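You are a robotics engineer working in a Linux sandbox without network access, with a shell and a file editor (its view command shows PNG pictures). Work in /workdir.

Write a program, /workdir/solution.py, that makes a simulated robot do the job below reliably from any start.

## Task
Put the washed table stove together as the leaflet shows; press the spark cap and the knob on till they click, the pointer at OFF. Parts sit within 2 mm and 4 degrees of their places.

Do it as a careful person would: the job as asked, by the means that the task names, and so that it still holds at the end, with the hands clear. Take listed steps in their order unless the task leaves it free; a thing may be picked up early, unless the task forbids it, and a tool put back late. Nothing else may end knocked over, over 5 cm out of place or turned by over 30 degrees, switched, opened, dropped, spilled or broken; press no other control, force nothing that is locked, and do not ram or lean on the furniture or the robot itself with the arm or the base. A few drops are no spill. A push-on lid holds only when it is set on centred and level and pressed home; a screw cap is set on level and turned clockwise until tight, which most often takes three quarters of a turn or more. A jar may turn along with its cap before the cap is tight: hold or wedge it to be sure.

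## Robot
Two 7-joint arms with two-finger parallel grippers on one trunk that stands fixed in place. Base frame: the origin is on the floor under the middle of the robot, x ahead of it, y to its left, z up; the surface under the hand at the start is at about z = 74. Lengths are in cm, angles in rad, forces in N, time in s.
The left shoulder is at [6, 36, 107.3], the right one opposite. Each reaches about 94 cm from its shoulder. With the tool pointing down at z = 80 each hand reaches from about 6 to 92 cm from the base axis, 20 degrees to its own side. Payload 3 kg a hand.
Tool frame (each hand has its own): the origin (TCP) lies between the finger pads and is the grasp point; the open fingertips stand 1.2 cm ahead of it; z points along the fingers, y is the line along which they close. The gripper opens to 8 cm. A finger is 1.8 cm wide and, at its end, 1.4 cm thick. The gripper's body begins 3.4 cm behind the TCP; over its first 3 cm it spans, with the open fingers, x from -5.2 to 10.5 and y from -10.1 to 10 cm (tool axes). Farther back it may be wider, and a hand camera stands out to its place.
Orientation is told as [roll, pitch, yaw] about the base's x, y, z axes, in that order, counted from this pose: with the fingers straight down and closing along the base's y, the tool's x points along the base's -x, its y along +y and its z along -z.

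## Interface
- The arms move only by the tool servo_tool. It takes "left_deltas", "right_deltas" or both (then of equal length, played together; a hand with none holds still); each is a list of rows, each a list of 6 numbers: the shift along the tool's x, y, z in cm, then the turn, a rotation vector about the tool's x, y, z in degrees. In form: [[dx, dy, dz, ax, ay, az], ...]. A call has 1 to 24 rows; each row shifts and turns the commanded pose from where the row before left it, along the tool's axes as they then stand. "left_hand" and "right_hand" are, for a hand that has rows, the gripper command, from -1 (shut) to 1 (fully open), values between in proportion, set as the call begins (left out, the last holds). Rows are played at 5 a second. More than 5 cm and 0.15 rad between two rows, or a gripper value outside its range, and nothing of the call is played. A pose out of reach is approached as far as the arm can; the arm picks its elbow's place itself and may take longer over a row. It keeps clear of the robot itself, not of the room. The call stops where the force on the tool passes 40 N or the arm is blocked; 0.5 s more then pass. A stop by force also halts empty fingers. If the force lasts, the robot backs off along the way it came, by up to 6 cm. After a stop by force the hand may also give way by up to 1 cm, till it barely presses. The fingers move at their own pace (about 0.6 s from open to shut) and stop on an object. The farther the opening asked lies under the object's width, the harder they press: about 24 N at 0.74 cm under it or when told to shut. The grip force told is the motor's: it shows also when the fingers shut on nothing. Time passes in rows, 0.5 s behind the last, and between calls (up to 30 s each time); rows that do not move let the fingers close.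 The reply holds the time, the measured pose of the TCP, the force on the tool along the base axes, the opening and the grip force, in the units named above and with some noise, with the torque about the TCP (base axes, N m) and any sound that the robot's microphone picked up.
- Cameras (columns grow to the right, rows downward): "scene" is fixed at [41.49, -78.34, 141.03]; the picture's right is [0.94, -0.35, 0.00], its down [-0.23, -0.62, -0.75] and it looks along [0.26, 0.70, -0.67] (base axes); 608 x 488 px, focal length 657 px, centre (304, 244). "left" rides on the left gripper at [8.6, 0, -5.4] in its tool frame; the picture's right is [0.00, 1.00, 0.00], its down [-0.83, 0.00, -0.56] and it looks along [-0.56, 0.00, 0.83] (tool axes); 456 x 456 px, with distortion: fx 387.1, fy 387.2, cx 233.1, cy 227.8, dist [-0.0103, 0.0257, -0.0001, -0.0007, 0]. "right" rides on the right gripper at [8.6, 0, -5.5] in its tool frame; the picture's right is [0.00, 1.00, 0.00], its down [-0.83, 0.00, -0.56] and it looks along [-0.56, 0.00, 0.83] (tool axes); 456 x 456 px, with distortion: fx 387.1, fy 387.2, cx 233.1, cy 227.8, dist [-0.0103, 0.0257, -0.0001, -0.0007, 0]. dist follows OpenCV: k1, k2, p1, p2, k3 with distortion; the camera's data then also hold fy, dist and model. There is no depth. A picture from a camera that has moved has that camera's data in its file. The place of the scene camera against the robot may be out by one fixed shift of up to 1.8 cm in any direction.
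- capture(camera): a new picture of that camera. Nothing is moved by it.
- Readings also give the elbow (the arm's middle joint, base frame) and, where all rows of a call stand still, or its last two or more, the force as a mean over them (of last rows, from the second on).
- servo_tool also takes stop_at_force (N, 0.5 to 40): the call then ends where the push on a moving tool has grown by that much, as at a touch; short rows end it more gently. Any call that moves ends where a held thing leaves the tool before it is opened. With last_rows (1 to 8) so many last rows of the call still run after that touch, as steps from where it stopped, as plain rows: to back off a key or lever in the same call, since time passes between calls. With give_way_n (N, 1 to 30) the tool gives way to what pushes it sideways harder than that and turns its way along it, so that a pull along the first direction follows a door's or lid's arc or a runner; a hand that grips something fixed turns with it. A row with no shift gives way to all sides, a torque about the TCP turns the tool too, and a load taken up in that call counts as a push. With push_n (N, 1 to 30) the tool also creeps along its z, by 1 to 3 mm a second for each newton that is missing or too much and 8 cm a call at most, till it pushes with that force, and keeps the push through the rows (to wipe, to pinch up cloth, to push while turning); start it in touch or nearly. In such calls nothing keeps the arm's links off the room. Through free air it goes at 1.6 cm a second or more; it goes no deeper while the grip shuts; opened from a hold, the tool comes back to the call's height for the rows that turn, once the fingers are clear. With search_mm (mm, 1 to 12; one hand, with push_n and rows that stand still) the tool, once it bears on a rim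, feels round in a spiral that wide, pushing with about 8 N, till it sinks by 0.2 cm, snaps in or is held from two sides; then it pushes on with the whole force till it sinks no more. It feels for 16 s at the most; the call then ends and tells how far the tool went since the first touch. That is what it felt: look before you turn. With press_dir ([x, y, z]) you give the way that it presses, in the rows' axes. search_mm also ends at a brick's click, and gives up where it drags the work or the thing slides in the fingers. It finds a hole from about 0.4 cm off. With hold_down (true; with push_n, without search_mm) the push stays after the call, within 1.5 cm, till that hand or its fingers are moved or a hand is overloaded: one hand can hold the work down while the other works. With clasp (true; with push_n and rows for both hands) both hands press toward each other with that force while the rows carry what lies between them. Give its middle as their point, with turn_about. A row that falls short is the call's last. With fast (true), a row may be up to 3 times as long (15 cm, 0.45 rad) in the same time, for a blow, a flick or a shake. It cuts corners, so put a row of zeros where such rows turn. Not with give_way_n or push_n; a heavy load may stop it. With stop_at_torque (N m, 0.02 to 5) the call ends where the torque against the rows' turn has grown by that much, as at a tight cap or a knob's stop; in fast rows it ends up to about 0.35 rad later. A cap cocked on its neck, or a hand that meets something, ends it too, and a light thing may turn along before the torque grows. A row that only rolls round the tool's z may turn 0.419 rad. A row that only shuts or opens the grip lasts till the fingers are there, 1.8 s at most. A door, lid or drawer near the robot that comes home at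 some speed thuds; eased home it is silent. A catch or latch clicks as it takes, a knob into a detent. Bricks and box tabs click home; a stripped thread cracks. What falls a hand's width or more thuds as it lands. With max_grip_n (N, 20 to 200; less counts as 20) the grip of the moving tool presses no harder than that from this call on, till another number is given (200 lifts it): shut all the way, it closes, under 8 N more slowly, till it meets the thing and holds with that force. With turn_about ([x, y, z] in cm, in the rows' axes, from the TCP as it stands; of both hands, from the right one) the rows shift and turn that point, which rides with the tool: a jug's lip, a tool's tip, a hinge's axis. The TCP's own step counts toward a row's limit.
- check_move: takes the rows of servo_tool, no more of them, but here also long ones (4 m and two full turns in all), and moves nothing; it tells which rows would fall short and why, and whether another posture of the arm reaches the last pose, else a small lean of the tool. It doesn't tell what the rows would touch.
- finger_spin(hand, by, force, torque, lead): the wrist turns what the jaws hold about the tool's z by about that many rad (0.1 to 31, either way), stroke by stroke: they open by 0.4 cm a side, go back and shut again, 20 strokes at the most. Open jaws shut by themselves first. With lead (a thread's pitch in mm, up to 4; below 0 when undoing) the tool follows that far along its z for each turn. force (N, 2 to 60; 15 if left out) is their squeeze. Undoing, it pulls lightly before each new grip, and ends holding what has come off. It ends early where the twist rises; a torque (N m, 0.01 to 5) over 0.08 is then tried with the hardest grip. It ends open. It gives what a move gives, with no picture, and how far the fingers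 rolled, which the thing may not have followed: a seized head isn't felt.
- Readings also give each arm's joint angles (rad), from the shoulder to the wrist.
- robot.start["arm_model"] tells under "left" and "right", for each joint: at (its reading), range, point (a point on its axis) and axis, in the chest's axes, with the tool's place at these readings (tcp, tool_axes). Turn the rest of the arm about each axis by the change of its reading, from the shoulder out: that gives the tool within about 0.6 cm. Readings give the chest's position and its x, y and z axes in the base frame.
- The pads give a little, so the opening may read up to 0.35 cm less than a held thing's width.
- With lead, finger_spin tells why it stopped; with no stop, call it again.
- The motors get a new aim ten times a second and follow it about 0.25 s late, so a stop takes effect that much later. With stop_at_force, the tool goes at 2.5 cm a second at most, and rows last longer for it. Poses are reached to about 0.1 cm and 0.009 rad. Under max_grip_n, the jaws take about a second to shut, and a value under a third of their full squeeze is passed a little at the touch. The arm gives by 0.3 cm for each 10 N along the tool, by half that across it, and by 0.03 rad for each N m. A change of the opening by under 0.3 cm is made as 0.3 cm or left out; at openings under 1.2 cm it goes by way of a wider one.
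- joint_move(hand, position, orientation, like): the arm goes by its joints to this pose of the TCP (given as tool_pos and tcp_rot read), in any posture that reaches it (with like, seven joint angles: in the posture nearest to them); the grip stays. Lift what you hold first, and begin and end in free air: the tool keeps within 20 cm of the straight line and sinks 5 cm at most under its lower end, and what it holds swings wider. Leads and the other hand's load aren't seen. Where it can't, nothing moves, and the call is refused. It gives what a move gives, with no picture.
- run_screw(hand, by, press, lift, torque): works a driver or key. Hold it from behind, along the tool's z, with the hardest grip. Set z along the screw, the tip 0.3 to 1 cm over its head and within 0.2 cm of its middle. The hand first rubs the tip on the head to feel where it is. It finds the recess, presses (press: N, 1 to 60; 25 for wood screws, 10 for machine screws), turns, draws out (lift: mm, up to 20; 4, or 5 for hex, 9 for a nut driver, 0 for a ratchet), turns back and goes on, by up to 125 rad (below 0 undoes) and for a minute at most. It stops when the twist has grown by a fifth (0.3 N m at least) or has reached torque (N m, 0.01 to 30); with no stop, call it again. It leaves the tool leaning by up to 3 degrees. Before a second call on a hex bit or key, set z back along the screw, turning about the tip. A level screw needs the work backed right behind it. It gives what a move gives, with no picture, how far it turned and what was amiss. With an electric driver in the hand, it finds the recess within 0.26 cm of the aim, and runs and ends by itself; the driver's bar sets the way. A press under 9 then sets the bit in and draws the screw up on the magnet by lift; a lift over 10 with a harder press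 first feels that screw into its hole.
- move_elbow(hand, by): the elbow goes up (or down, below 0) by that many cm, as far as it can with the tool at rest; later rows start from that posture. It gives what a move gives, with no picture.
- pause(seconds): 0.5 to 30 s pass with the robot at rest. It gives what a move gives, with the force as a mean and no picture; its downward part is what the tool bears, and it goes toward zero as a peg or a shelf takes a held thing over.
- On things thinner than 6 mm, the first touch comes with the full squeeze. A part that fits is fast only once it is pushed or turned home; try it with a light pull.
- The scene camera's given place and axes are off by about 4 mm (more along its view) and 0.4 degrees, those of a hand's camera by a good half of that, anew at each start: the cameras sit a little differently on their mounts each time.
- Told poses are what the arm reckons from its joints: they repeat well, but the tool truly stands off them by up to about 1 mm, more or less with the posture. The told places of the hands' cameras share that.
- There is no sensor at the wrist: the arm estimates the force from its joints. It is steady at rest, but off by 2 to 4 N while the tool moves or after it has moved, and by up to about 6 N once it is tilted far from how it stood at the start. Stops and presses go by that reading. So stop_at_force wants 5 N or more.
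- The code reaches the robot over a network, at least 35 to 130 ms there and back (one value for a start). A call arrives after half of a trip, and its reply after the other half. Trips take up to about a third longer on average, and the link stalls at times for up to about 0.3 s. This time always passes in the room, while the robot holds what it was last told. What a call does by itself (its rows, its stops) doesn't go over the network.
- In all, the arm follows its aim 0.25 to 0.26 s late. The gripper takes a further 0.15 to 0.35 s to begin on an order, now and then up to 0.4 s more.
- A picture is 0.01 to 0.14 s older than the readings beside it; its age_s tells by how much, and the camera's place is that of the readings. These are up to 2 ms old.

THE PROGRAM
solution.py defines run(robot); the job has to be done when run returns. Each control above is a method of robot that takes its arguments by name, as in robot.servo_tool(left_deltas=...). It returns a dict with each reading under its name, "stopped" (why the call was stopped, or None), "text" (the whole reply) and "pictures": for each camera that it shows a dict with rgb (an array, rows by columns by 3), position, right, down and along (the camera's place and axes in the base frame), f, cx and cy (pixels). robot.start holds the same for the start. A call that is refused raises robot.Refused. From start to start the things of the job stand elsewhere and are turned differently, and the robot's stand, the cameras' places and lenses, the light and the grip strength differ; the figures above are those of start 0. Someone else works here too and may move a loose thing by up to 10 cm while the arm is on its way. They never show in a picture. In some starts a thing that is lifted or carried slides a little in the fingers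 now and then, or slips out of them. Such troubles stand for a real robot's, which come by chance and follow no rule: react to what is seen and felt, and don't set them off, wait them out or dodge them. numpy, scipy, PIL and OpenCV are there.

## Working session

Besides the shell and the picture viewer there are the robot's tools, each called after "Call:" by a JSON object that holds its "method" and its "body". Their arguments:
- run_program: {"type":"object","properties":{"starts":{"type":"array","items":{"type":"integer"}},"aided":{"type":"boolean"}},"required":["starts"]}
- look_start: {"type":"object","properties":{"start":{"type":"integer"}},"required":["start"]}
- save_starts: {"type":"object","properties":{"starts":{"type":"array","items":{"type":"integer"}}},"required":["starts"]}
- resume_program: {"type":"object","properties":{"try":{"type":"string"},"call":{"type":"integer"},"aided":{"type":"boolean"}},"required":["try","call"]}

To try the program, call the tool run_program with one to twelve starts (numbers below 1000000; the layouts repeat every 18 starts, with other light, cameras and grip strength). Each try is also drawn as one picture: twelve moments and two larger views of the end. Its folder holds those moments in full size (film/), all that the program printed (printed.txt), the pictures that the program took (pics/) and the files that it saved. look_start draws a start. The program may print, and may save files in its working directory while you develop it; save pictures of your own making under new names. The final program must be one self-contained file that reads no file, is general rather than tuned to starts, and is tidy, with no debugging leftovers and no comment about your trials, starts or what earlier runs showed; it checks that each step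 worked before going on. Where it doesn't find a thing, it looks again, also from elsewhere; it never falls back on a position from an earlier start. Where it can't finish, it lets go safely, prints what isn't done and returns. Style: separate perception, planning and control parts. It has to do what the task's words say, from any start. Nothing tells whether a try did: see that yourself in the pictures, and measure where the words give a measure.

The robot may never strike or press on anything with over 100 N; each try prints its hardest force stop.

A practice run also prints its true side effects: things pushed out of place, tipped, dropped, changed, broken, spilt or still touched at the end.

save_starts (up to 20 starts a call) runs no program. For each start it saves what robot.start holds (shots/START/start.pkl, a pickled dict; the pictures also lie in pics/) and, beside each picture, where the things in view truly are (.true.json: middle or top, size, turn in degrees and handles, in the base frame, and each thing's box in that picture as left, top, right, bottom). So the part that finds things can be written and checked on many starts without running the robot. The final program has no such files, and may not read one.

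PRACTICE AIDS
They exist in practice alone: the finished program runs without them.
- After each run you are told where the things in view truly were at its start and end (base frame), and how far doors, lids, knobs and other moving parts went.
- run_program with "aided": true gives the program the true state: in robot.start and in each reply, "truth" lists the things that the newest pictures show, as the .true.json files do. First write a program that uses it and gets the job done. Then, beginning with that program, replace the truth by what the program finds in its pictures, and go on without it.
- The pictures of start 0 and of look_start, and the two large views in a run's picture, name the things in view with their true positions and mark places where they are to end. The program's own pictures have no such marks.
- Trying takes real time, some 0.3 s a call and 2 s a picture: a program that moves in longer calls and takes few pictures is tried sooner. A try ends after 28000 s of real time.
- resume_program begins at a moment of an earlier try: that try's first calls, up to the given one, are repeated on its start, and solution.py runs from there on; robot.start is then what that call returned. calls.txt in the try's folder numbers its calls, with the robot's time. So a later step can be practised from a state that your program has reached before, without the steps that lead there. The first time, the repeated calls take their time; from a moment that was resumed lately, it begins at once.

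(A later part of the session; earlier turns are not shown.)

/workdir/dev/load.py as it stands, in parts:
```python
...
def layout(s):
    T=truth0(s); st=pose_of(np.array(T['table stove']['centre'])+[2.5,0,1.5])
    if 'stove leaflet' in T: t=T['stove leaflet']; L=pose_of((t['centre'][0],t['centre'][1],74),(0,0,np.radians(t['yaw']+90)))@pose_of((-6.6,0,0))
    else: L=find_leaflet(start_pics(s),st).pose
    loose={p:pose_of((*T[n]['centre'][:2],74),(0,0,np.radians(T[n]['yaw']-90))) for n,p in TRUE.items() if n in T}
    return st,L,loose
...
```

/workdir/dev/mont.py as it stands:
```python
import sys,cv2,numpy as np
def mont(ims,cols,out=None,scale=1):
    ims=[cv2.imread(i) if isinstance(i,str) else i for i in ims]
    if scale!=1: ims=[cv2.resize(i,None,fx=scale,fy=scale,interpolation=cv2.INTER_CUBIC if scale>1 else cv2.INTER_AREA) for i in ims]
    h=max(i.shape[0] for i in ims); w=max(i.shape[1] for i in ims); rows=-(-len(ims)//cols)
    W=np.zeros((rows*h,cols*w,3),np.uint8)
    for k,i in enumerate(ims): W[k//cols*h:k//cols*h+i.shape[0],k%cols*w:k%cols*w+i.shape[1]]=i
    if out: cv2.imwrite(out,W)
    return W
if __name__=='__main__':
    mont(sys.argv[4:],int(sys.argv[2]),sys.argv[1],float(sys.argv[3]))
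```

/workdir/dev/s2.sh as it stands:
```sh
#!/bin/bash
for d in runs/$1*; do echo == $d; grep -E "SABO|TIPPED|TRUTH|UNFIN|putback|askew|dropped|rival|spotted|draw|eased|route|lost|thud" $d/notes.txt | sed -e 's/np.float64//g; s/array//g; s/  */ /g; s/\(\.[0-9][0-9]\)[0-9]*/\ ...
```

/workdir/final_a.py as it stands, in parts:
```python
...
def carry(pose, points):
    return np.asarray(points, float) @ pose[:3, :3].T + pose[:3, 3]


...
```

```bash
cd /workdir && cp final_a.py solution.py; f() { sed -e 's/np.float64//g; s/array//g; s/  */ /g; s/\(\.[0-9][0-9]\)[0-9]*/\1/g' $1; }; for s in 1028 1031; do echo == $s; f runs/044_start$s/notes.txt | grep -E "push|reply|route|unwind|lost" | cut -c1-200; done; echo == 1021; f runs/044_start1021/notes.txt | awk '/faults flame disc/{f=1} f' | grep -v "stove \[" | cut -c1-200 | head -50
```

```text
== 1028
[296s c158 p38] reply right [66.71 -4.83 83.82] [-1.1, 2.1, 1.7] 5.64 stopped in row 8 (right hand): the force on the tool changed by as much as was asked; the commanded pose now lies on the row's lin
[310s c171 p39] reply right [66.33 -4.42 83.74] [-1.3, 1.0, 3.5] 5.64 stopped in row 7 (right hand): the force on the tool changed by as much as was asked; the commanded pose now lies on the row's lin
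[375s c207 p44] reply left [66.06 -4.47 84.45] [1.7, -0.5, 0.0] 5.26 stopped in row 8 (left hand): the force on the tool changed by as much as was asked; the commanded pose now lies on the row's line,
[393s c221 p45] reply left [66.21 -4.05 84.79] [0.9, 1.6, 1.2] 0.0 stopped in row 9 (left hand): the force on the tool changed by as much as was asked; the commanded pose now lies on the row's line, a
[527s c293 p58] reply left [54.16 1.68 82.25] [1.5, -0.3, 2.2] 0.0 stopped in row 2 (left hand): the force on the tool changed by as much as was asked; the commanded pose now lies on the row's line, a
[529s c294 p58] push 9 [ 0.00 -0.09 0.11] False
[531s c295 p58] push 16 [ 0.00 -0.12 0.09] False
[533s c296 p58] reply left [54.14 1.67 82.12] [-6.8, 3.2, 22.8] 0.0 ['heard: snap']
[533s c296 p58] push 22 [-0.02 -0.08 0.00] True
[571s c312 p61] unwind right [ 38.06 -44.92 102.02] [0.51, -0.84, -0.77, 2.76, -0.60, 1.14, 0.22]
[602s c329 p63] reply right [54.19 -9.25 83.28] [-2.0, 0.8, 0.7] 0.0 stopped in row 2 (right hand): the force on the tool changed by as much as was asked; the commanded pose now lies on the row's line
[604s c330 p63] push 9 [-0.05 0.03 0.06] False
[606s c331 p63] push 16 [-0.05 0.03 0.05] False
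[608s c332 p63] reply right [54.16 -9.27 83.15] [-9.4, -3.1, 21.6] 0.0 ['heard: snap']
[608s c332 p63] push 22 [-0.10 -0.01 -0.04] True
== 1031
[104s c50 p17] reply right [ 62.74 -16.71 85.27] [-0.1, 2.1, 0.0] 0.0 stopped in row 4 (right hand): the held thing left the tool; the commanded pose is now the measured one []
[105s c51 p17] lost spill dish [ 62.74 -16.7 85.26] 0.0
[105s c51 p17] route failed right True [ 62.74 -16.7 85.26] [61.02 4.62 85.32] [0.19, 0.46, 0.12, 2.03, -0.09, 0.64, 0.39]
[375s c200 p44] reply left [61.07 11.13 84.77] [0.8, 0.6, 2.6] 0.0 stopped in row 10 (left hand): the force on the tool changed by as much as was asked; the commanded pose now lies on the row's line, 
[477s c254 p54] reply right [49.29 5.88 80.4 ] [2.8, -0.4, 0.7] 5.02 stopped in row 4 (right hand): the force on the tool changed by as much as was asked; the commanded pose now lies on the row's line
[524s c279 p58] reply left [48.94 16.8 81.81] [1.9, 0.1, 0.7] 2.08 stopped in row 4 (left hand): the force on the tool changed by as much as was asked; the commanded pose now lies on the row's line, a
[538s c289 p59] push 9 [ 0.04 -0.00 0.04 ] False
[540s c290 p59] reply left [49.05 16.8 82.1 ] [-2.5, 3.2, 15.3] 0.0 ['heard: snap']
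[540s c290 p59] push 16 [ 0.04 -0.00 -0.07 ] True
[543s c291 p59] push 22 [ 0.05 -0.00 -0.08 ] True
[597s c319 p64] push 9 [ 0.00 -0.00 0.06] False
[599s c320 p64] push 16 [0.01 0.00 0.04] False
[601s c321 p64] reply right [49.35 5.85 83.16] [-5.6, -5.7, 21.0] 0.0 ['heard: snap']
[601s c321 p64] push 22 [-0.02 -0.04 -0.05] True
[635s c336 p66] reply left [61.03 11.09 83.84] [1.5, -0.2, 3.8] 5.28 stopped in row 9 (left hand): the force on the tool changed by as much as was asked; the commanded pose now lies on the row's line,
== 1021
[224s c122 p33] faults flame disc {'not fitted'}
[224s c122 p33] plan flame disc left (([0., 0., 0.]), (-1.04))
[234s c126 p34] standing flame disc [50.31 28.93 73.97] 0.0 0.91 66
[239s c130 p34] grip flame disc [-0.03 0.02 -0.01] 3.68
[241s c132 p35] held flame disc [-0.06 0.01 1.49] [-0.00 0.00 -0. ] 0.88 47 slid [-0.11 0.01 1.52] [-0.00 -0.00 0. ] 0.89
[245s c134 p36] held flame disc [-0.07 0.01 1.49] [-0.00 -0.00 -0. ] 0.84 47 slid [-0.09 0.01 1.51] [-0.00 -0.00 -0. ] 0.84
[251s c139 p36] set flame disc True [-0.01 0.01 -0.01] [-0.00 0.00 -0. ]
[254s c142 p37] seated flame disc [-0.03 0.04 0. ] 0.0 0.85 66 anyhow [ 0.00 0.03 -0.03] 0.01 0.85
[254s c142 p37] faults flame disc set()
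[254s c142 p37] faults large crown {'not fitted'}
[254s c142 p37] plan large crown right (([0., 0., 0.]), (-2.22e-16))
[274s c147 p38] standing large crown [ 48.22 -22.67 74.02] 0.0 0.81 219
[284s c151 p38] grip large crown [-0.02 0.04 -0.03] 2.7
[286s c153 p39] held large crown [-0.03 0.01 2.13] [-0. 0.00 -0. ] 0.86 149 slid [-0.03 0.01 2.12] [-0. 0.00 -0. ] 0.87
[290s c155 p40] held large crown [-0.03 0.01 2.12] [ 0. 0.00 -0. ] 0.85 149 slid [-0.03 0.01 2.12] [0. 0.00 0. ] 0.85
[293s c158 p40] set large crown True [ 0.02 -0.01 0.08] [ 0.00 -0.00 0.00]
[297s c161 p41] seated large crown [-0.09 0.04 0.00] -0.0 0.75 210 anyhow [-0.09 0.04 0.00] 0.00 0.75
[297s c161 p41] faults large crown set()
[297s c161 p41] faults flame ring {'not fitted'}
[297s c161 p41] plan flame ring left (([0., 0., 0.]), (-2.22e-16))
[319s c167 p42] standing flame ring [50.45 49.07 73.93] 0.0 0.89 158
[329s c171 p42] grip flame ring [ 0.04 -0.00 -0.02] 1.91
[330s c173 p43] held flame ring [0.02 0.02 1.89] [-0.00 -0.00 -0. ] 0.89 109 slid [0.02 0.02 1.89] [-0.00 -0.00 -0. ] 0.89
[335s c175 p44] held flame ring [0.02 0.02 1.89] [ 0. -0. 0.] 0.75 109 slid [0.02 0.02 1.89] [ 0. -0. 0.] 0.75
[341s c180 p44] set flame ring True [ 0.00 -0.02 -0.03] [-0.00 -0.00 0.00]
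[344s c183 p45] seated flame ring [-0.08 0.06 -0.00] -0.0 0.77 146 anyhow [-0.05 0.05 -0.06] 0.00 0.82
[344s c183 p45] seated flame disc [-0.05 -0.01 -0.00] -0.0 0.89 46 anyhow [-0.01 -0.01 -0.04 ] 0.00 0.90
[344s c183 p45] faults flame ring set()
[344s c183 p45] faults flame disc set()
[344s c183 p45] faults pan support {'not fitted'}
[344s c183 p45] plan pan support left (([0., 0., 0.]), (-0.19))
[353s c187 p46] standing pan support [69.78 39.27 73.95] 0.58 0.78 427
[363s c191 p46] grip pan support [-0.05 0.00 -0.06] 3.45
[364s c193 p47] held pan support [-0.03 0.02 6.03] [-0. -0.00 0.00] 0.77 234 slid [-0.03 0.02 6.03] [-0. -0.00 0.00] 0.77
[370s c196 p48] held pan support [-0.03 0.02 6.03] [ 0. -0. -0.00] 0.75 235 slid [-0.03 0.02 6.03] [ 0. -0. -0.00] 0.75
[377s c201 p48] set pan support True [-0.01 0.00 0.06] [-0.00 -0.00 0. ]
[380s c204 p49] seated pan support [-0.01 0.02 -0.03] 0.00 0.76 442 anyhow [-0.00 0.01 -0.05] 0.00 0.77
[380s c204 p49] faults pan support set()
[380s c204 p49] faults bezel {'not fitted'}
[380s c204 p49] plan bezel right (([0., 0., 0.]), (-1.11e-16))
[403s c209 p50] standing bezel [ 58.66 -24.85 74.06] 0.0 0.77 169
[408s c213 p50] grip bezel [0.08 0.02 0.04] 5.08
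[410s c215 p51] held bezel [0.04 0.00 1.34] [ 0.00 -0.00 0. ] 0.73 131 slid [0.09 0.01 1.30] [0.00 0.00 0. ] 0.76
[414s c217 p52] held bezel [0.06 0.00 1.32] [0.00 0.00 0. ] 0.78 131 slid [0.08 0.00 1.31] [ 0.00 0.00 -0. ] 0.78
[423s c224 p52] set bezel True [0.03 0.03 0.10] [-0.00 -0.00 0.00]
[426s c227 p53] seated bezel [ 0.08 -0.06 0.00] -0.0 0.73 158 anyhow [ 0.03 -0.09 0.09] 0.00 0.78
[426s c227 p53] faults bezel set()
[426s c227 p53] faults spark cap {'not fitted'}
[426s c227 p53] plan spark cap left (([0., 0., 0.]), (-2.22e-16))
[449s c233 p54] standing spark cap [47.70 39.75 73.96 ] 0.0 0.88 101
```

```bash
cd /workdir && cmp solution.py final_a.py && echo same && for s in 1028 1031; do echo == $s; python3 - <<E
import glob,json
L=[l.split() for l in open('runs/043_start$s/calls.txt') if l[0].isdigit()]
pics=sorted(glob.glob('runs/043_start$s/pics/*.json'))[3:]; k=0; t0=0; line=''
for n,t,_,w in [l[:4] for l in L]:
    t=float(t)
    if w=='capture':
        d=json.load(open(pics[k])); 
        if int(n)>135: print(line,'| c'+n,pics[k].split('/')[-1][:-5],[round(x) for x in d['position']])
        k+=1; line=''
    else: line+=f' {t-t0:.1f}'+('' if w=='servo_tool' else w[0])
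    t0=t
E
done
```

```text
same
== 1028
 1.5 1.0 1.1 6.4 1.1 | c136 165_right [46, -39, 84]
 4.9 | c138 168_right [58, -6, 93]
 1.5 0.7 1.2 1.2 0.9 1.9 1.4 | c146 176_right [58, -6, 95]
 2.5 2.7 1.8 1.3 1.0 0.9 1.9 1.0 0.9 1.3 | c157 188_right [62, 2, 94]
 1.4 1.3 1.4 0.8 0.9 2.1 0.9 1.1 1.3 | c167 199_right [62, 3, 94]
 2.6 5.5 1.3 2.5 9.7 | c173 206_left [42, 28, 85]
 1.7 0.7 1.2 6.3 1.2 | c179 213_left [42, 28, 84]
 5.0 | c181 215_left [58, 0, 94]
 1.5 0.9 1.2 1.1 1.2 1.9 1.4 | c189 223_left [59, 0, 95]
 2.7 1.6 1.3 1.4 0.7 1.0 2.5 1.0 0.7 0.7 0.8 0.7 1.4 | c203 238_left [57, -4, 95]
 2.5 3.5 2.5 | c207 243_left [61, 25, 90]
 1.8 0.8 1.5 6.4 1.1 | c213 249_left [61, 25, 88]
 4.9 1.1 | c216 253_left [60, 2, 95]
 2.2 0.7 1.2 1.1 1.2 1.9 1.4 | c224 261_left [60, 2, 95]
 3.9 5.5 1.6 4.4 10.0 | c230 268_right [75, -47, 84]
 1.5 1.0 1.2 1.9 1.2 | c236 274_right [75, -47, 83]
 5.2 | c238 277_right [47, -14, 90]
 1.9 1.0 1.1 1.2 1.1 1.2 1.1 1.4 1.9 1.4 | c249 288_right [47, -14, 90]
 3.2 5.5 4.1 9.5 | c254 294_left [38, 4, 85]
 1.7 0.7 1.6 1.9 1.2 | c260 300_left [38, 4, 84]
 3.0 | c262 302_left [48, 8, 91]
 1.9 0.9 1.2 1.1 1.6 1.9 1.4 | c270 311_left [48, 8, 92]
 2.4 1.2 1.0 1.4 0.9 1.0 2.1 2.2 2.1 1.4 | c281 322_left [47, 6, 91]
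 2.3 5.5 1.2 3.7 9.3 | c287 329_right [70, -44, 86]
 1.4 1.0 1.7 2.0 1.1 | c293 335_right [70, -44, 84]
 5.7 1.0 2.4j 4.0 6.9 | c299 342_right [47, -5, 92]
 1.9 0.7 1.2 1.7 2.0 1.3 | c306 349_right [47, -5, 92]
 2.8 1.5 0.7 1.4 0.9 1.3 2.1 2.2 2.1 1.4 | c317 361_right [46, -9, 92]
 2.6 2.5 | c320 364_right [56, -7, 97]
 4.9 | c322 366_right [46, -9, 111]
== 1031
 1.4 1.0 1.2 1.0 2.0 1.4 | c138 167_right [54, 7, 95]
 2.7 5.5 2.2 1.8 9.8 | c144 174_left [39, 42, 85]
 1.5 1.0 1.2 6.4 1.3 | c150 181_left [39, 42, 84]
 4.7 | c152 183_left [53, 11, 94]
 1.6 0.8 1.2 1.2 1.3 1.2 1.2 1.2 1.0 2.0 1.4 | c164 196_left [52, 11, 95]
 2.7 1.0 1.4 1.2 1.0 0.8 2.8 1.0 0.8 0.8 1.4 | c176 209_left [52, 11, 95]
 2.7 3.2 2.7 | c180 214_left [64, 33, 90]
 1.8 1.0 1.6 6.4 1.2 | c186 220_left [64, 33, 88]
 4.7 1.2 | c189 223_left [55, 17, 95]
 2.2 0.8 1.2 1.2 1.3 1.2 2.0 1.4 | c198 233_left [55, 17, 95]
 5.5 5.4 3.2 9.9 | c203 239_right [50, -24, 84]
 1.6 1.0 1.2 2.0 1.2 | c209 245_right [50, -24, 83]
 4.5 | c211 248_right [43, 0, 90]
 2.2 1.0 1.2 1.2 1.2 1.4 2.0 1.4 | c220 257_right [43, 0, 90]
 3.0 5.6 1.7 2.5 9.6 | c226 264_left [50, 43, 85]
 1.7 0.8 1.6 2.0 1.2 | c232 270_left [50, 43, 84]
 4.4 | c234 273_left [43, 23, 91]
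 1.9 1.0 1.2 1.7 2.0 1.3 | c241 280_left [43, 23, 91]
 2.6 1.3 0.9 1.4 1.0 1.0 2.2 1.2 2.2 1.4 | c252 292_left [42, 21, 91]
 2.2 5.0 4.1 9.5 | c257 297_right [65, -28, 86]
 1.5 1.0 1.8 2.0 1.3 | c263 304_right [66, -28, 84]
 5.2 | c265 306_right [42, 2, 92]
 1.7 0.9 1.2 1.2 1.6 2.0 1.4 | c273 314_right [42, 2, 92]
 2.8 1.6 0.8 1.4 0.8 1.1 2.2 2.2 2.2 1.4 | c284 326_right [41, 6, 92]
 2.7 5.5 1.6 4.0 4.9 | c290 332_left [51, 13, 97]
 5.0 | c292 335_left [40, 16, 111]
```

```bash
cd /workdir && cmp final_a.py solution.py && echo identical && wc -l solution.py && ls && ls -d */043* 2>/dev/null | head -30; cat dev/v42.py
```

```text
identical
2113 solution.py
dev
final_a.py
pics
runs
shots
solution.py
src
src_bak13
src_bak17
src_bak20
src_bak22
src_bak27
src_bak29
src_bak30
start0
runs/043_start1020
runs/043_start1021
runs/043_start1022
runs/043_start1023
runs/043_start1024
runs/043_start1025
runs/043_start1026
runs/043_start1027
runs/043_start1028
runs/043_start1029
runs/043_start1030
runs/043_start1031
from load import *
def shots(s,run):
    out=[]
    for f in sorted(glob.glob(f'/workdir/runs/{run}_start{s}/pics/*.json')):
        d=json.load(open(f)); out.append((f,d))
    return out
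def crop(f,d,point,half):
    cam=camera_pose(d); q=carry(inverse(cam),point); u=np.array([d['f']*q[0]/q[2]+d['cx'],d['f']*q[1]/q[2]+d['cy']])
    s=150/(half*d['f']/q[2]); im=cv2.imread(f[:-4]+'png')
    return cv2.warpAffine(im,np.array([[-s,0,150+s*u[0]],[0,-s,150+s*u[1]]]),(300,300),flags=cv2.INTER_CUBIC),q,u
rows=[]
run=sys.argv[1]
for s in map(int,sys.argv[2:]):
    st,_,_=layout(s); p=carry(st,(*SPINDLE,0.4)); ims=[]
    for f,d in shots(s,run)[-22:]:
        if 'scene' in f: continue
        im,q,u=crop(f,d,p,3.8)
        if 0<q[2]<19 and 60<u[0]<400 and 100<u[1]<400:
            cv2.putText(im,f'{s} {f.split("/")[-1][:3]}',(4,18),0,0.55,(0,255,255),2); ims.append(im)
    ims=ims[-6:]; rows.append(np.hstack(ims+[ims[0]*0]*(6-len(ims))))
cv2.imwrite('m1.png',np.vstack(rows))
```

```bash
cd /workdir/dev && python3 v42.py 043 1029 1027 1028 1031; ls ../runs/043_start1029 ../runs/043_start1029/film; ls ../runs | tail -20
```

```text
../runs/043_start1029:
calls.txt
film
film.png
pics
printed.txt
solution.py

../runs/043_start1029/film:
00_0s.png
01_27s.png
02_54s.png
03_86s.png
04_119s.png
05_159s.png
06_189s.png
07_235s.png
08_302s.png
09_378s.png
10_470s.png
11_561s.png
042_start1015
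042_start1016
042_start1017
042_start1018
042_start1019
043_start1020
043_start1021
043_start1022
043_start1023
043_start1024
043_start1025
043_start1026
043_start1027
043_start1028
043_start1029
043_start1030
043_start1031
044_start1021
044_start1028
044_start1031
```

View /workdir/dev/m1.png

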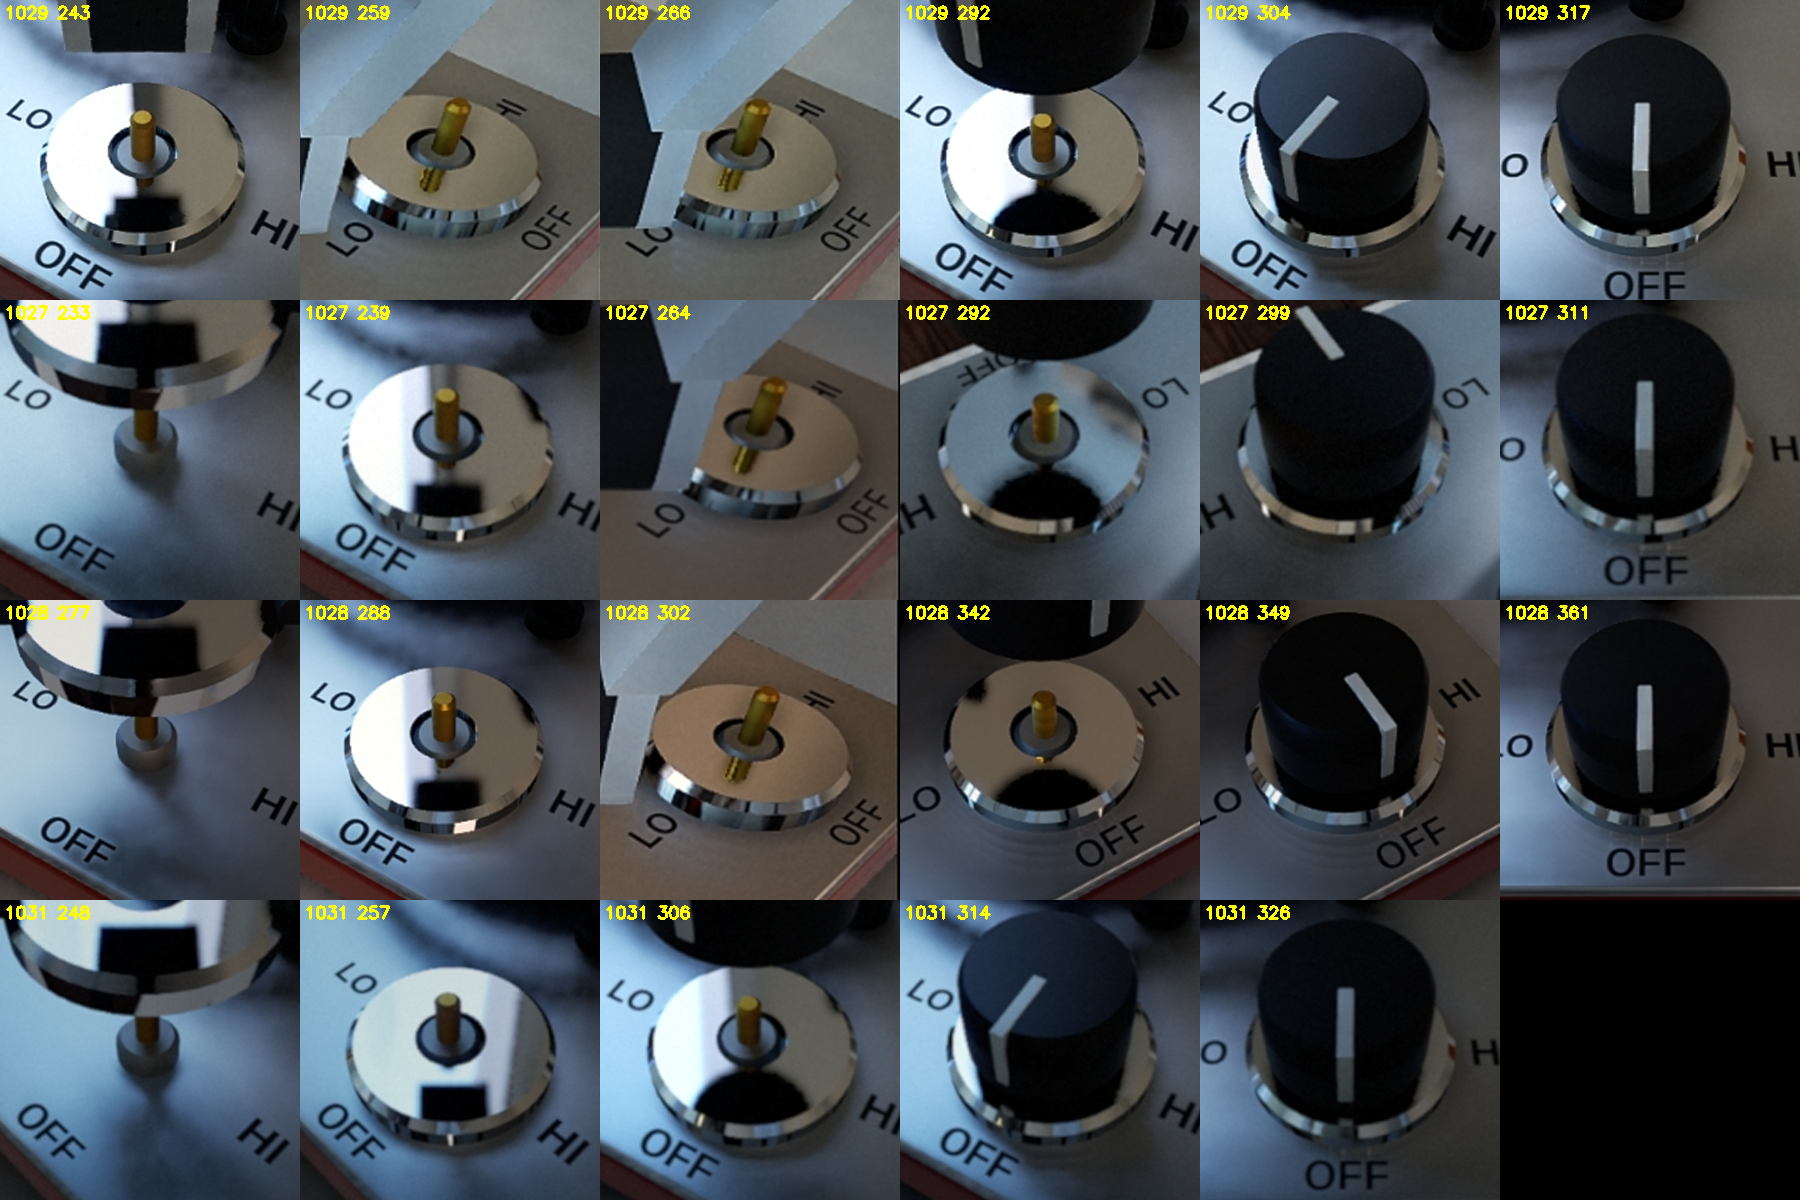

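```bash
cd /workdir/dev && python3 -c "
import cv2,glob,numpy as np
im=cv2.imread('../runs/043_start1029/film.png'); print(im.shape)
f=sorted(glob.glob('../runs/043_start1029/film/*'))[-1]; print(cv2.imread(f).shape)
"; for s in 1022 1023 1024 1025 1026 1027 1028 1029 1030 1031 1021 1020; do echo "== $s"; cat ../runs/043_start$s/printed.txt | tail -8; cmp ../runs/043_start$s/solution.py ../solution.py && echo same; done
```

```text
(1000, 1280, 3)
(400, 640, 3)
== 1022
The stove is put together.
same
== 1023
The stove is put together.
same
== 1024
The stove is put together.
same
== 1025
The stove is put together.
same
== 1026
The stove is put together.
same
== 1027
The stove is put together.
same
== 1028
The stove is put together.
same
== 1029
The bezel has slipped out of the fingers.
The stove is put together.
same
== 1030
The stove is put together.
same
== 1031
The stove is put together.
same
== 1021
The flame disc has slipped out of the fingers.
The flame disc has slipped out of the fingers.
Stopped: no hand can get at the flame disc
Not done: flame disc (not fitted); large crown (not fitted); flame ring (not fitted); pan support (not fitted); bezel (not fitted); spark cap (not fitted); knob (not fitted)
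same
== 1020
The stove is put together.
same
```

View /workdir/runs/043_start1029/film.png

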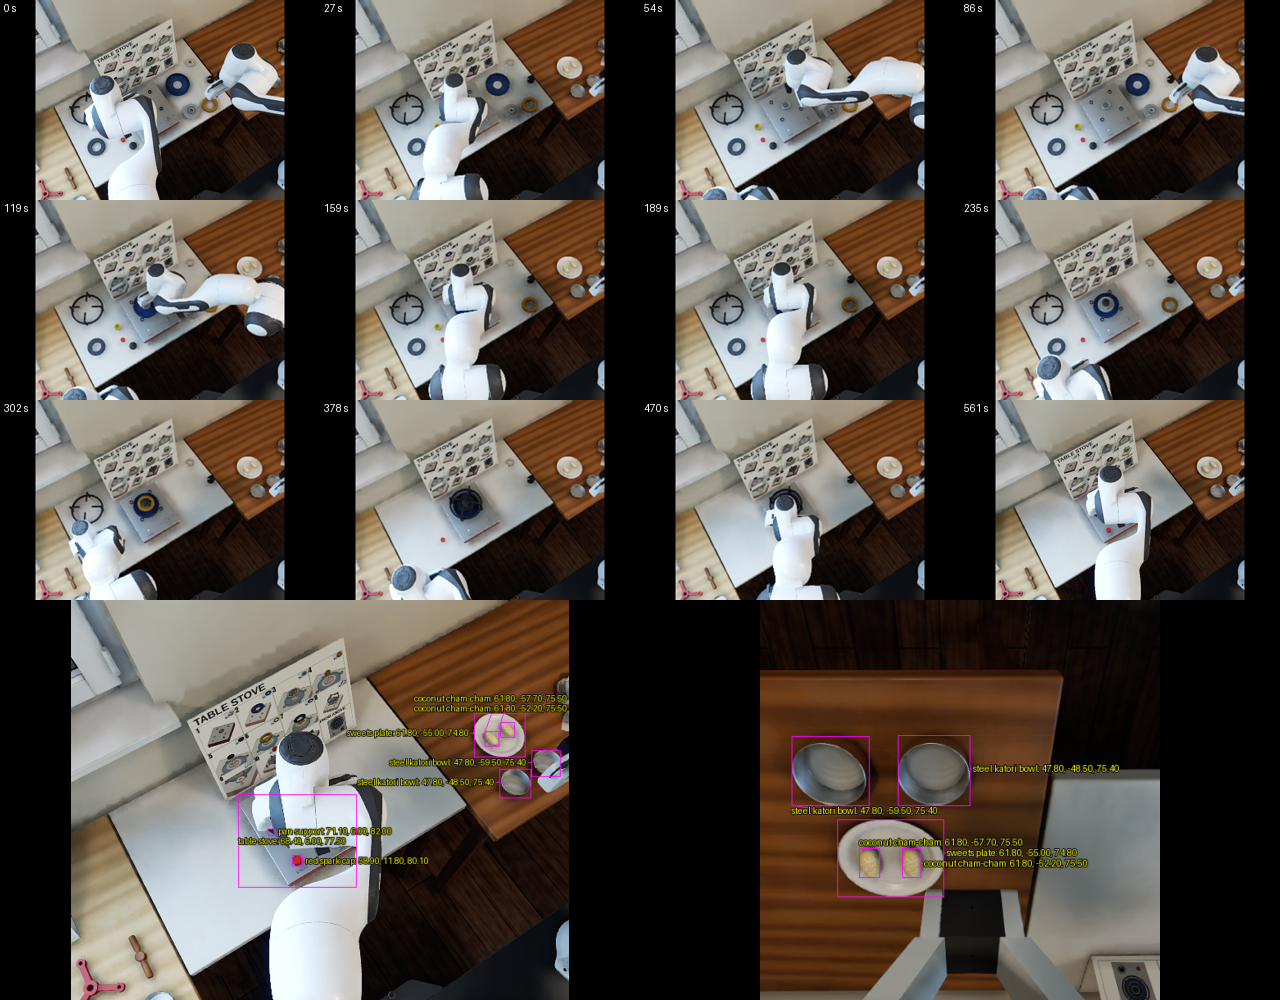

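```bash
cd /workdir/dev && cmp ../final_a.py ../solution.py && echo identical && cat > v43.py <<'E'
from load import *
tiles=[]
for s in range(1020,1032):
    st,_,_=layout(s); p=carry(st,(0,0,0))
    best=None
    for f in sorted(glob.glob(f'/workdir/runs/043_start{s}/pics/*.json'))[-6:]:
        if 'scene' in f: continue
        best=f
    im=cv2.imread(best[:-4]+'png')
    cv2.putText(im,f'{s} {best.split("/")[-1][:-5]}',(4,20),0,0.6,(0,255,255),2); tiles.append(cv2.resize(im,(456,456)))
cv2.imwrite('m2.png',np.vstack([np.hstack(tiles[i:i+4]) for i in (0,4,8)]))
E
python3 v43.py; ls ../runs/043_start1028/pics | tail -8; tail -12 ../runs/043_start1028/calls.txt | cut -c1-200
```

```text
identical
349_right.json
349_right.png
361_right.json
361_right.png
364_right.json
364_right.png
366_right.json
366_right.png
311 571.8 s servo_tool
312 573.1 s servo_tool
313 575.2 s servo_tool
314 577.4 s servo_tool
315 579.5 s servo_tool
316 580.9 s servo_tool
317 580.9 s capture
318 583.5 s servo_tool
319 586.0 s servo_tool
320 586.0 s capture
321 590.9 s servo_tool
322 590.9 s captureTraceback (most recent call last):
  File "/workdir/dev/v43.py", line 4, in <module>
    st,_,_=layout(s); p=carry(st,(0,0,0))
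           ~~~~~~^^^
  File "/workdir/dev/load.py", line 38, in layout
    else: L=find_leaflet(start_pics(s),st).pose
                         ~~~~~~~~~~^^^
  File "/workdir/dev/load.py", line 14, in start_pics
    st=pickle.load(open(f'/workdir/shots/{s}/start.pkl','rb'))
                   ~~~~^^^^^^^^^^^^^^^^^^^^^^^^^^^^^^^^^^^^^^
FileNotFoundError: [Errno 2] No such file or directory: '/workdir/shots/1022/start.pkl'
```

View /workdir/dev/m2.png

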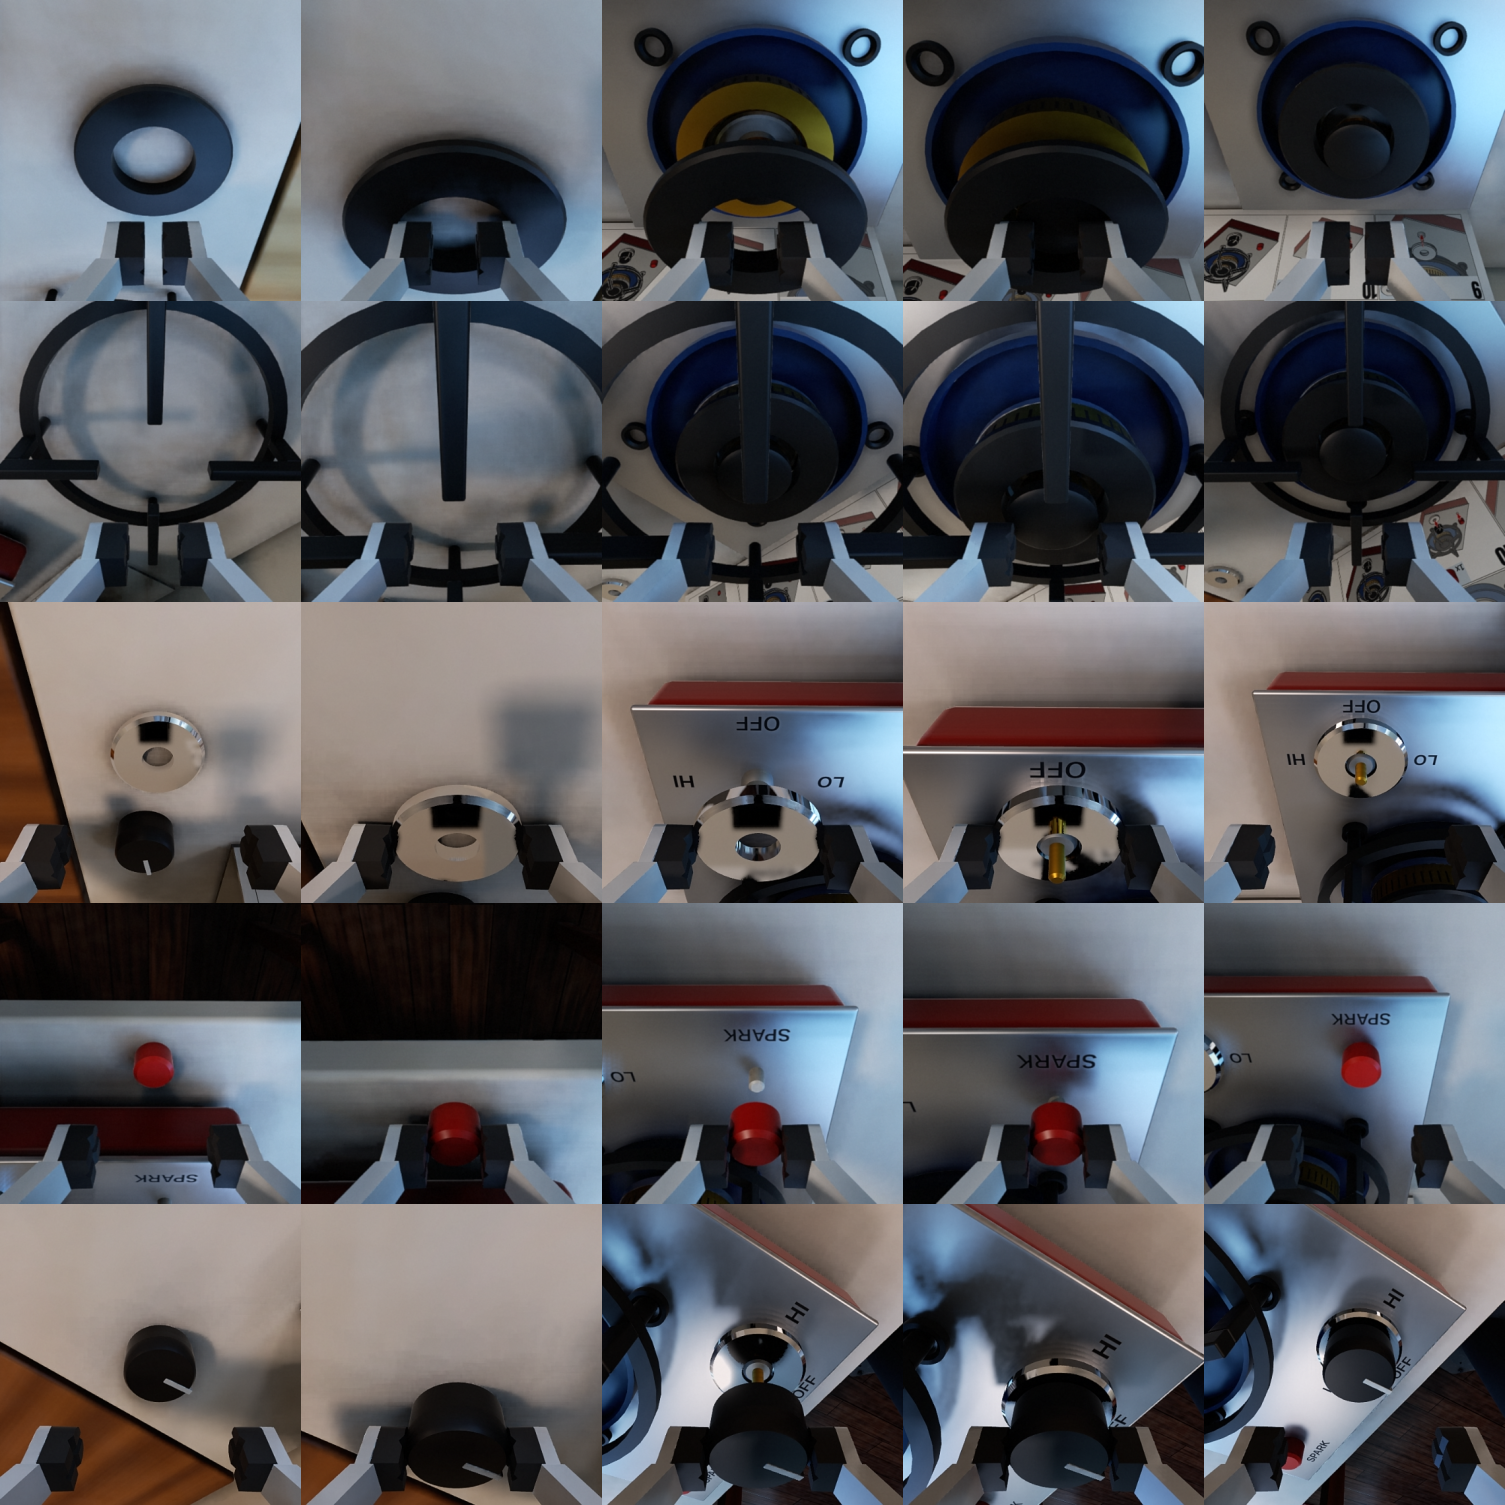

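```bash
cd /workdir/dev && cat > v43.py <<'E'
import glob, cv2, numpy as np
tiles=[]
for s in range(1020,1032):
    fs=[f for f in sorted(glob.glob(f'/workdir/runs/043_start{s}/pics/*.png')) if 'scene' not in f]
    f=fs[-1]
    im=cv2.imread(f)
    im=(255*(im/255.0)**0.7).astype(np.uint8)
    im=cv2.resize(im,(456,456))
    cv2.putText(im,f'{s} {f.split("/")[-1][:-4]}',(4,20),0,0.6,(0,255,255),2); tiles.append(im)
cv2.imwrite('end043.png',np.vstack([np.hstack(tiles[i:i+4]) for i in (0,4,8)]))
print('written')
E
python3 v43.py
```

```text
written
```

View /workdir/dev/end043.png

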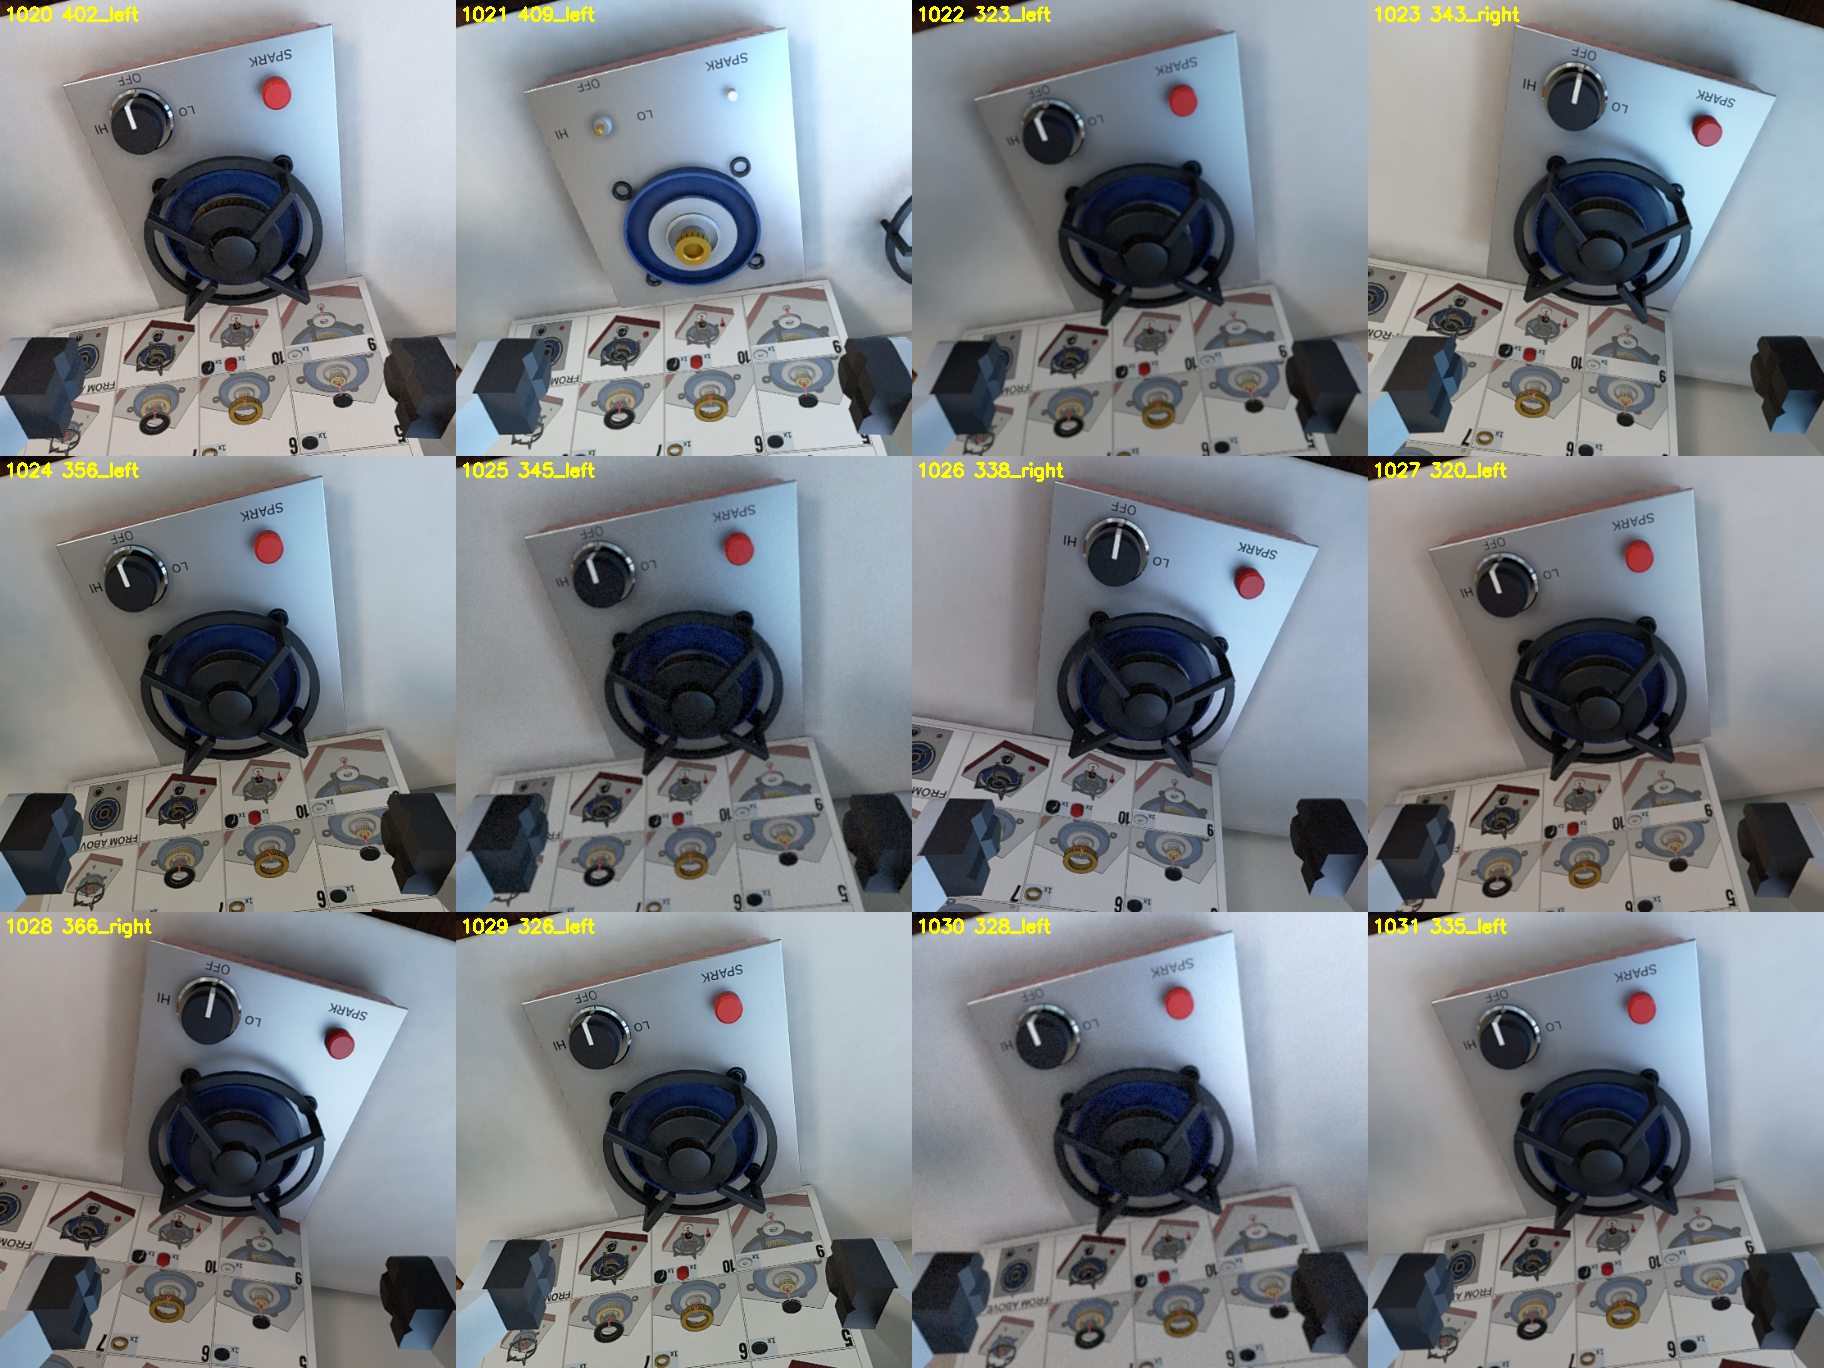

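```bash
cd /workdir && sed -n 236,262p runs/043_start1031/calls.txt | cut -c1-160; echo ----; sed -n 255,322p runs/043_start1028/calls.txt | cut -c1-160; grep -n "def press\|def push\|push_n\|stop_at_force" final_a.py
```

```text
236 461.9 s servo_tool
237 463.1 s servo_tool
238 464.8 s servo_tool
239 466.8 s servo_tool
240 468.1 s servo_tool
241 468.3 s capture
242 470.9 s servo_tool
243 472.2 s servo_tool
244 473.1 s servo_tool
245 474.5 s servo_tool
246 475.5 s servo_tool
247 476.5 s servo_tool
248 478.7 s servo_tool
249 479.9 s servo_tool
250 482.1 s servo_tool
251 483.5 s servo_tool
252 483.6 s capture
253 485.8 s servo_tool
254 490.8 s servo_tool
255 494.9 s servo_tool
256 504.4 s servo_tool
257 504.5 s capture
258 506.0 s servo_tool
259 507.0 s servo_tool
260 508.8 s servo_tool
261 510.8 s servo_tool
262 512.1 s servo_tool
----
255 471.9 s servo_tool
256 472.6 s servo_tool
257 474.2 s servo_tool
258 476.1 s servo_tool
259 477.3 s servo_tool
260 477.3 s capture
261 480.3 s servo_tool
262 480.4 s capture
263 482.3 s servo_tool
264 483.2 s servo_tool
265 484.4 s servo_tool
266 485.5 s servo_tool
267 487.1 s servo_tool
268 489.0 s servo_tool
269 490.4 s servo_tool
270 490.4 s capture
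271 492.8 s servo_tool
272 494.0 s servo_tool
273 495.0 s servo_tool
274 496.4 s servo_tool
275 497.3 s servo_tool
276 498.3 s servo_tool
277 500.4 s servo_tool
278 502.6 s servo_tool
279 504.7 s servo_tool
280 506.1 s servo_tool
281 506.1 s capture
282 508.4 s servo_tool
283 513.9 s servo_tool
284 515.1 s servo_tool
285 518.8 s servo_tool
286 528.1 s servo_tool
287 528.2 s capture
288 529.6 s servo_tool
289 530.6 s servo_tool
290 532.3 s servo_tool
291 534.3 s servo_tool
292 535.4 s servo_tool
293 535.5 s capture
294 541.2 s servo_tool
295 542.2 s servo_tool
296 544.6 s joint_move
297 548.6 s servo_tool
298 555.5 s servo_tool
299 555.6 s capture
300 557.5 s servo_tool
301 558.2 s servo_tool
302 559.4 s servo_tool
303 561.1 s servo_tool
304 563.1 s servo_tool
305 564.4 s servo_tool
306 564.5 s capture
307 567.3 s servo_tool
308 568.8 s servo_tool
309 569.5 s servo_tool
310 570.9 s servo_tool
311 571.8 s servo_tool
312 573.1 s servo_tool
313 575.2 s servo_tool
314 577.4 s servo_tool
315 579.5 s servo_tool
316 580.9 s servo_tool
317 580.9 s capture
318 583.5 s servo_tool
319 586.0 s servo_tool
320 586.0 s capture
321 590.9 s servo_tool
322 590.9 s capture
1457:    GUARD = {"stop_at_force": 7}
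1582:    def push_down(self, force):
1583:        self._servo(self.REST * 8, push_n=force)
1590:        self.follow([raised(self.aim, -0.9)], 0.1, stop_at_force=6)
2049:    def press(self, part):
```

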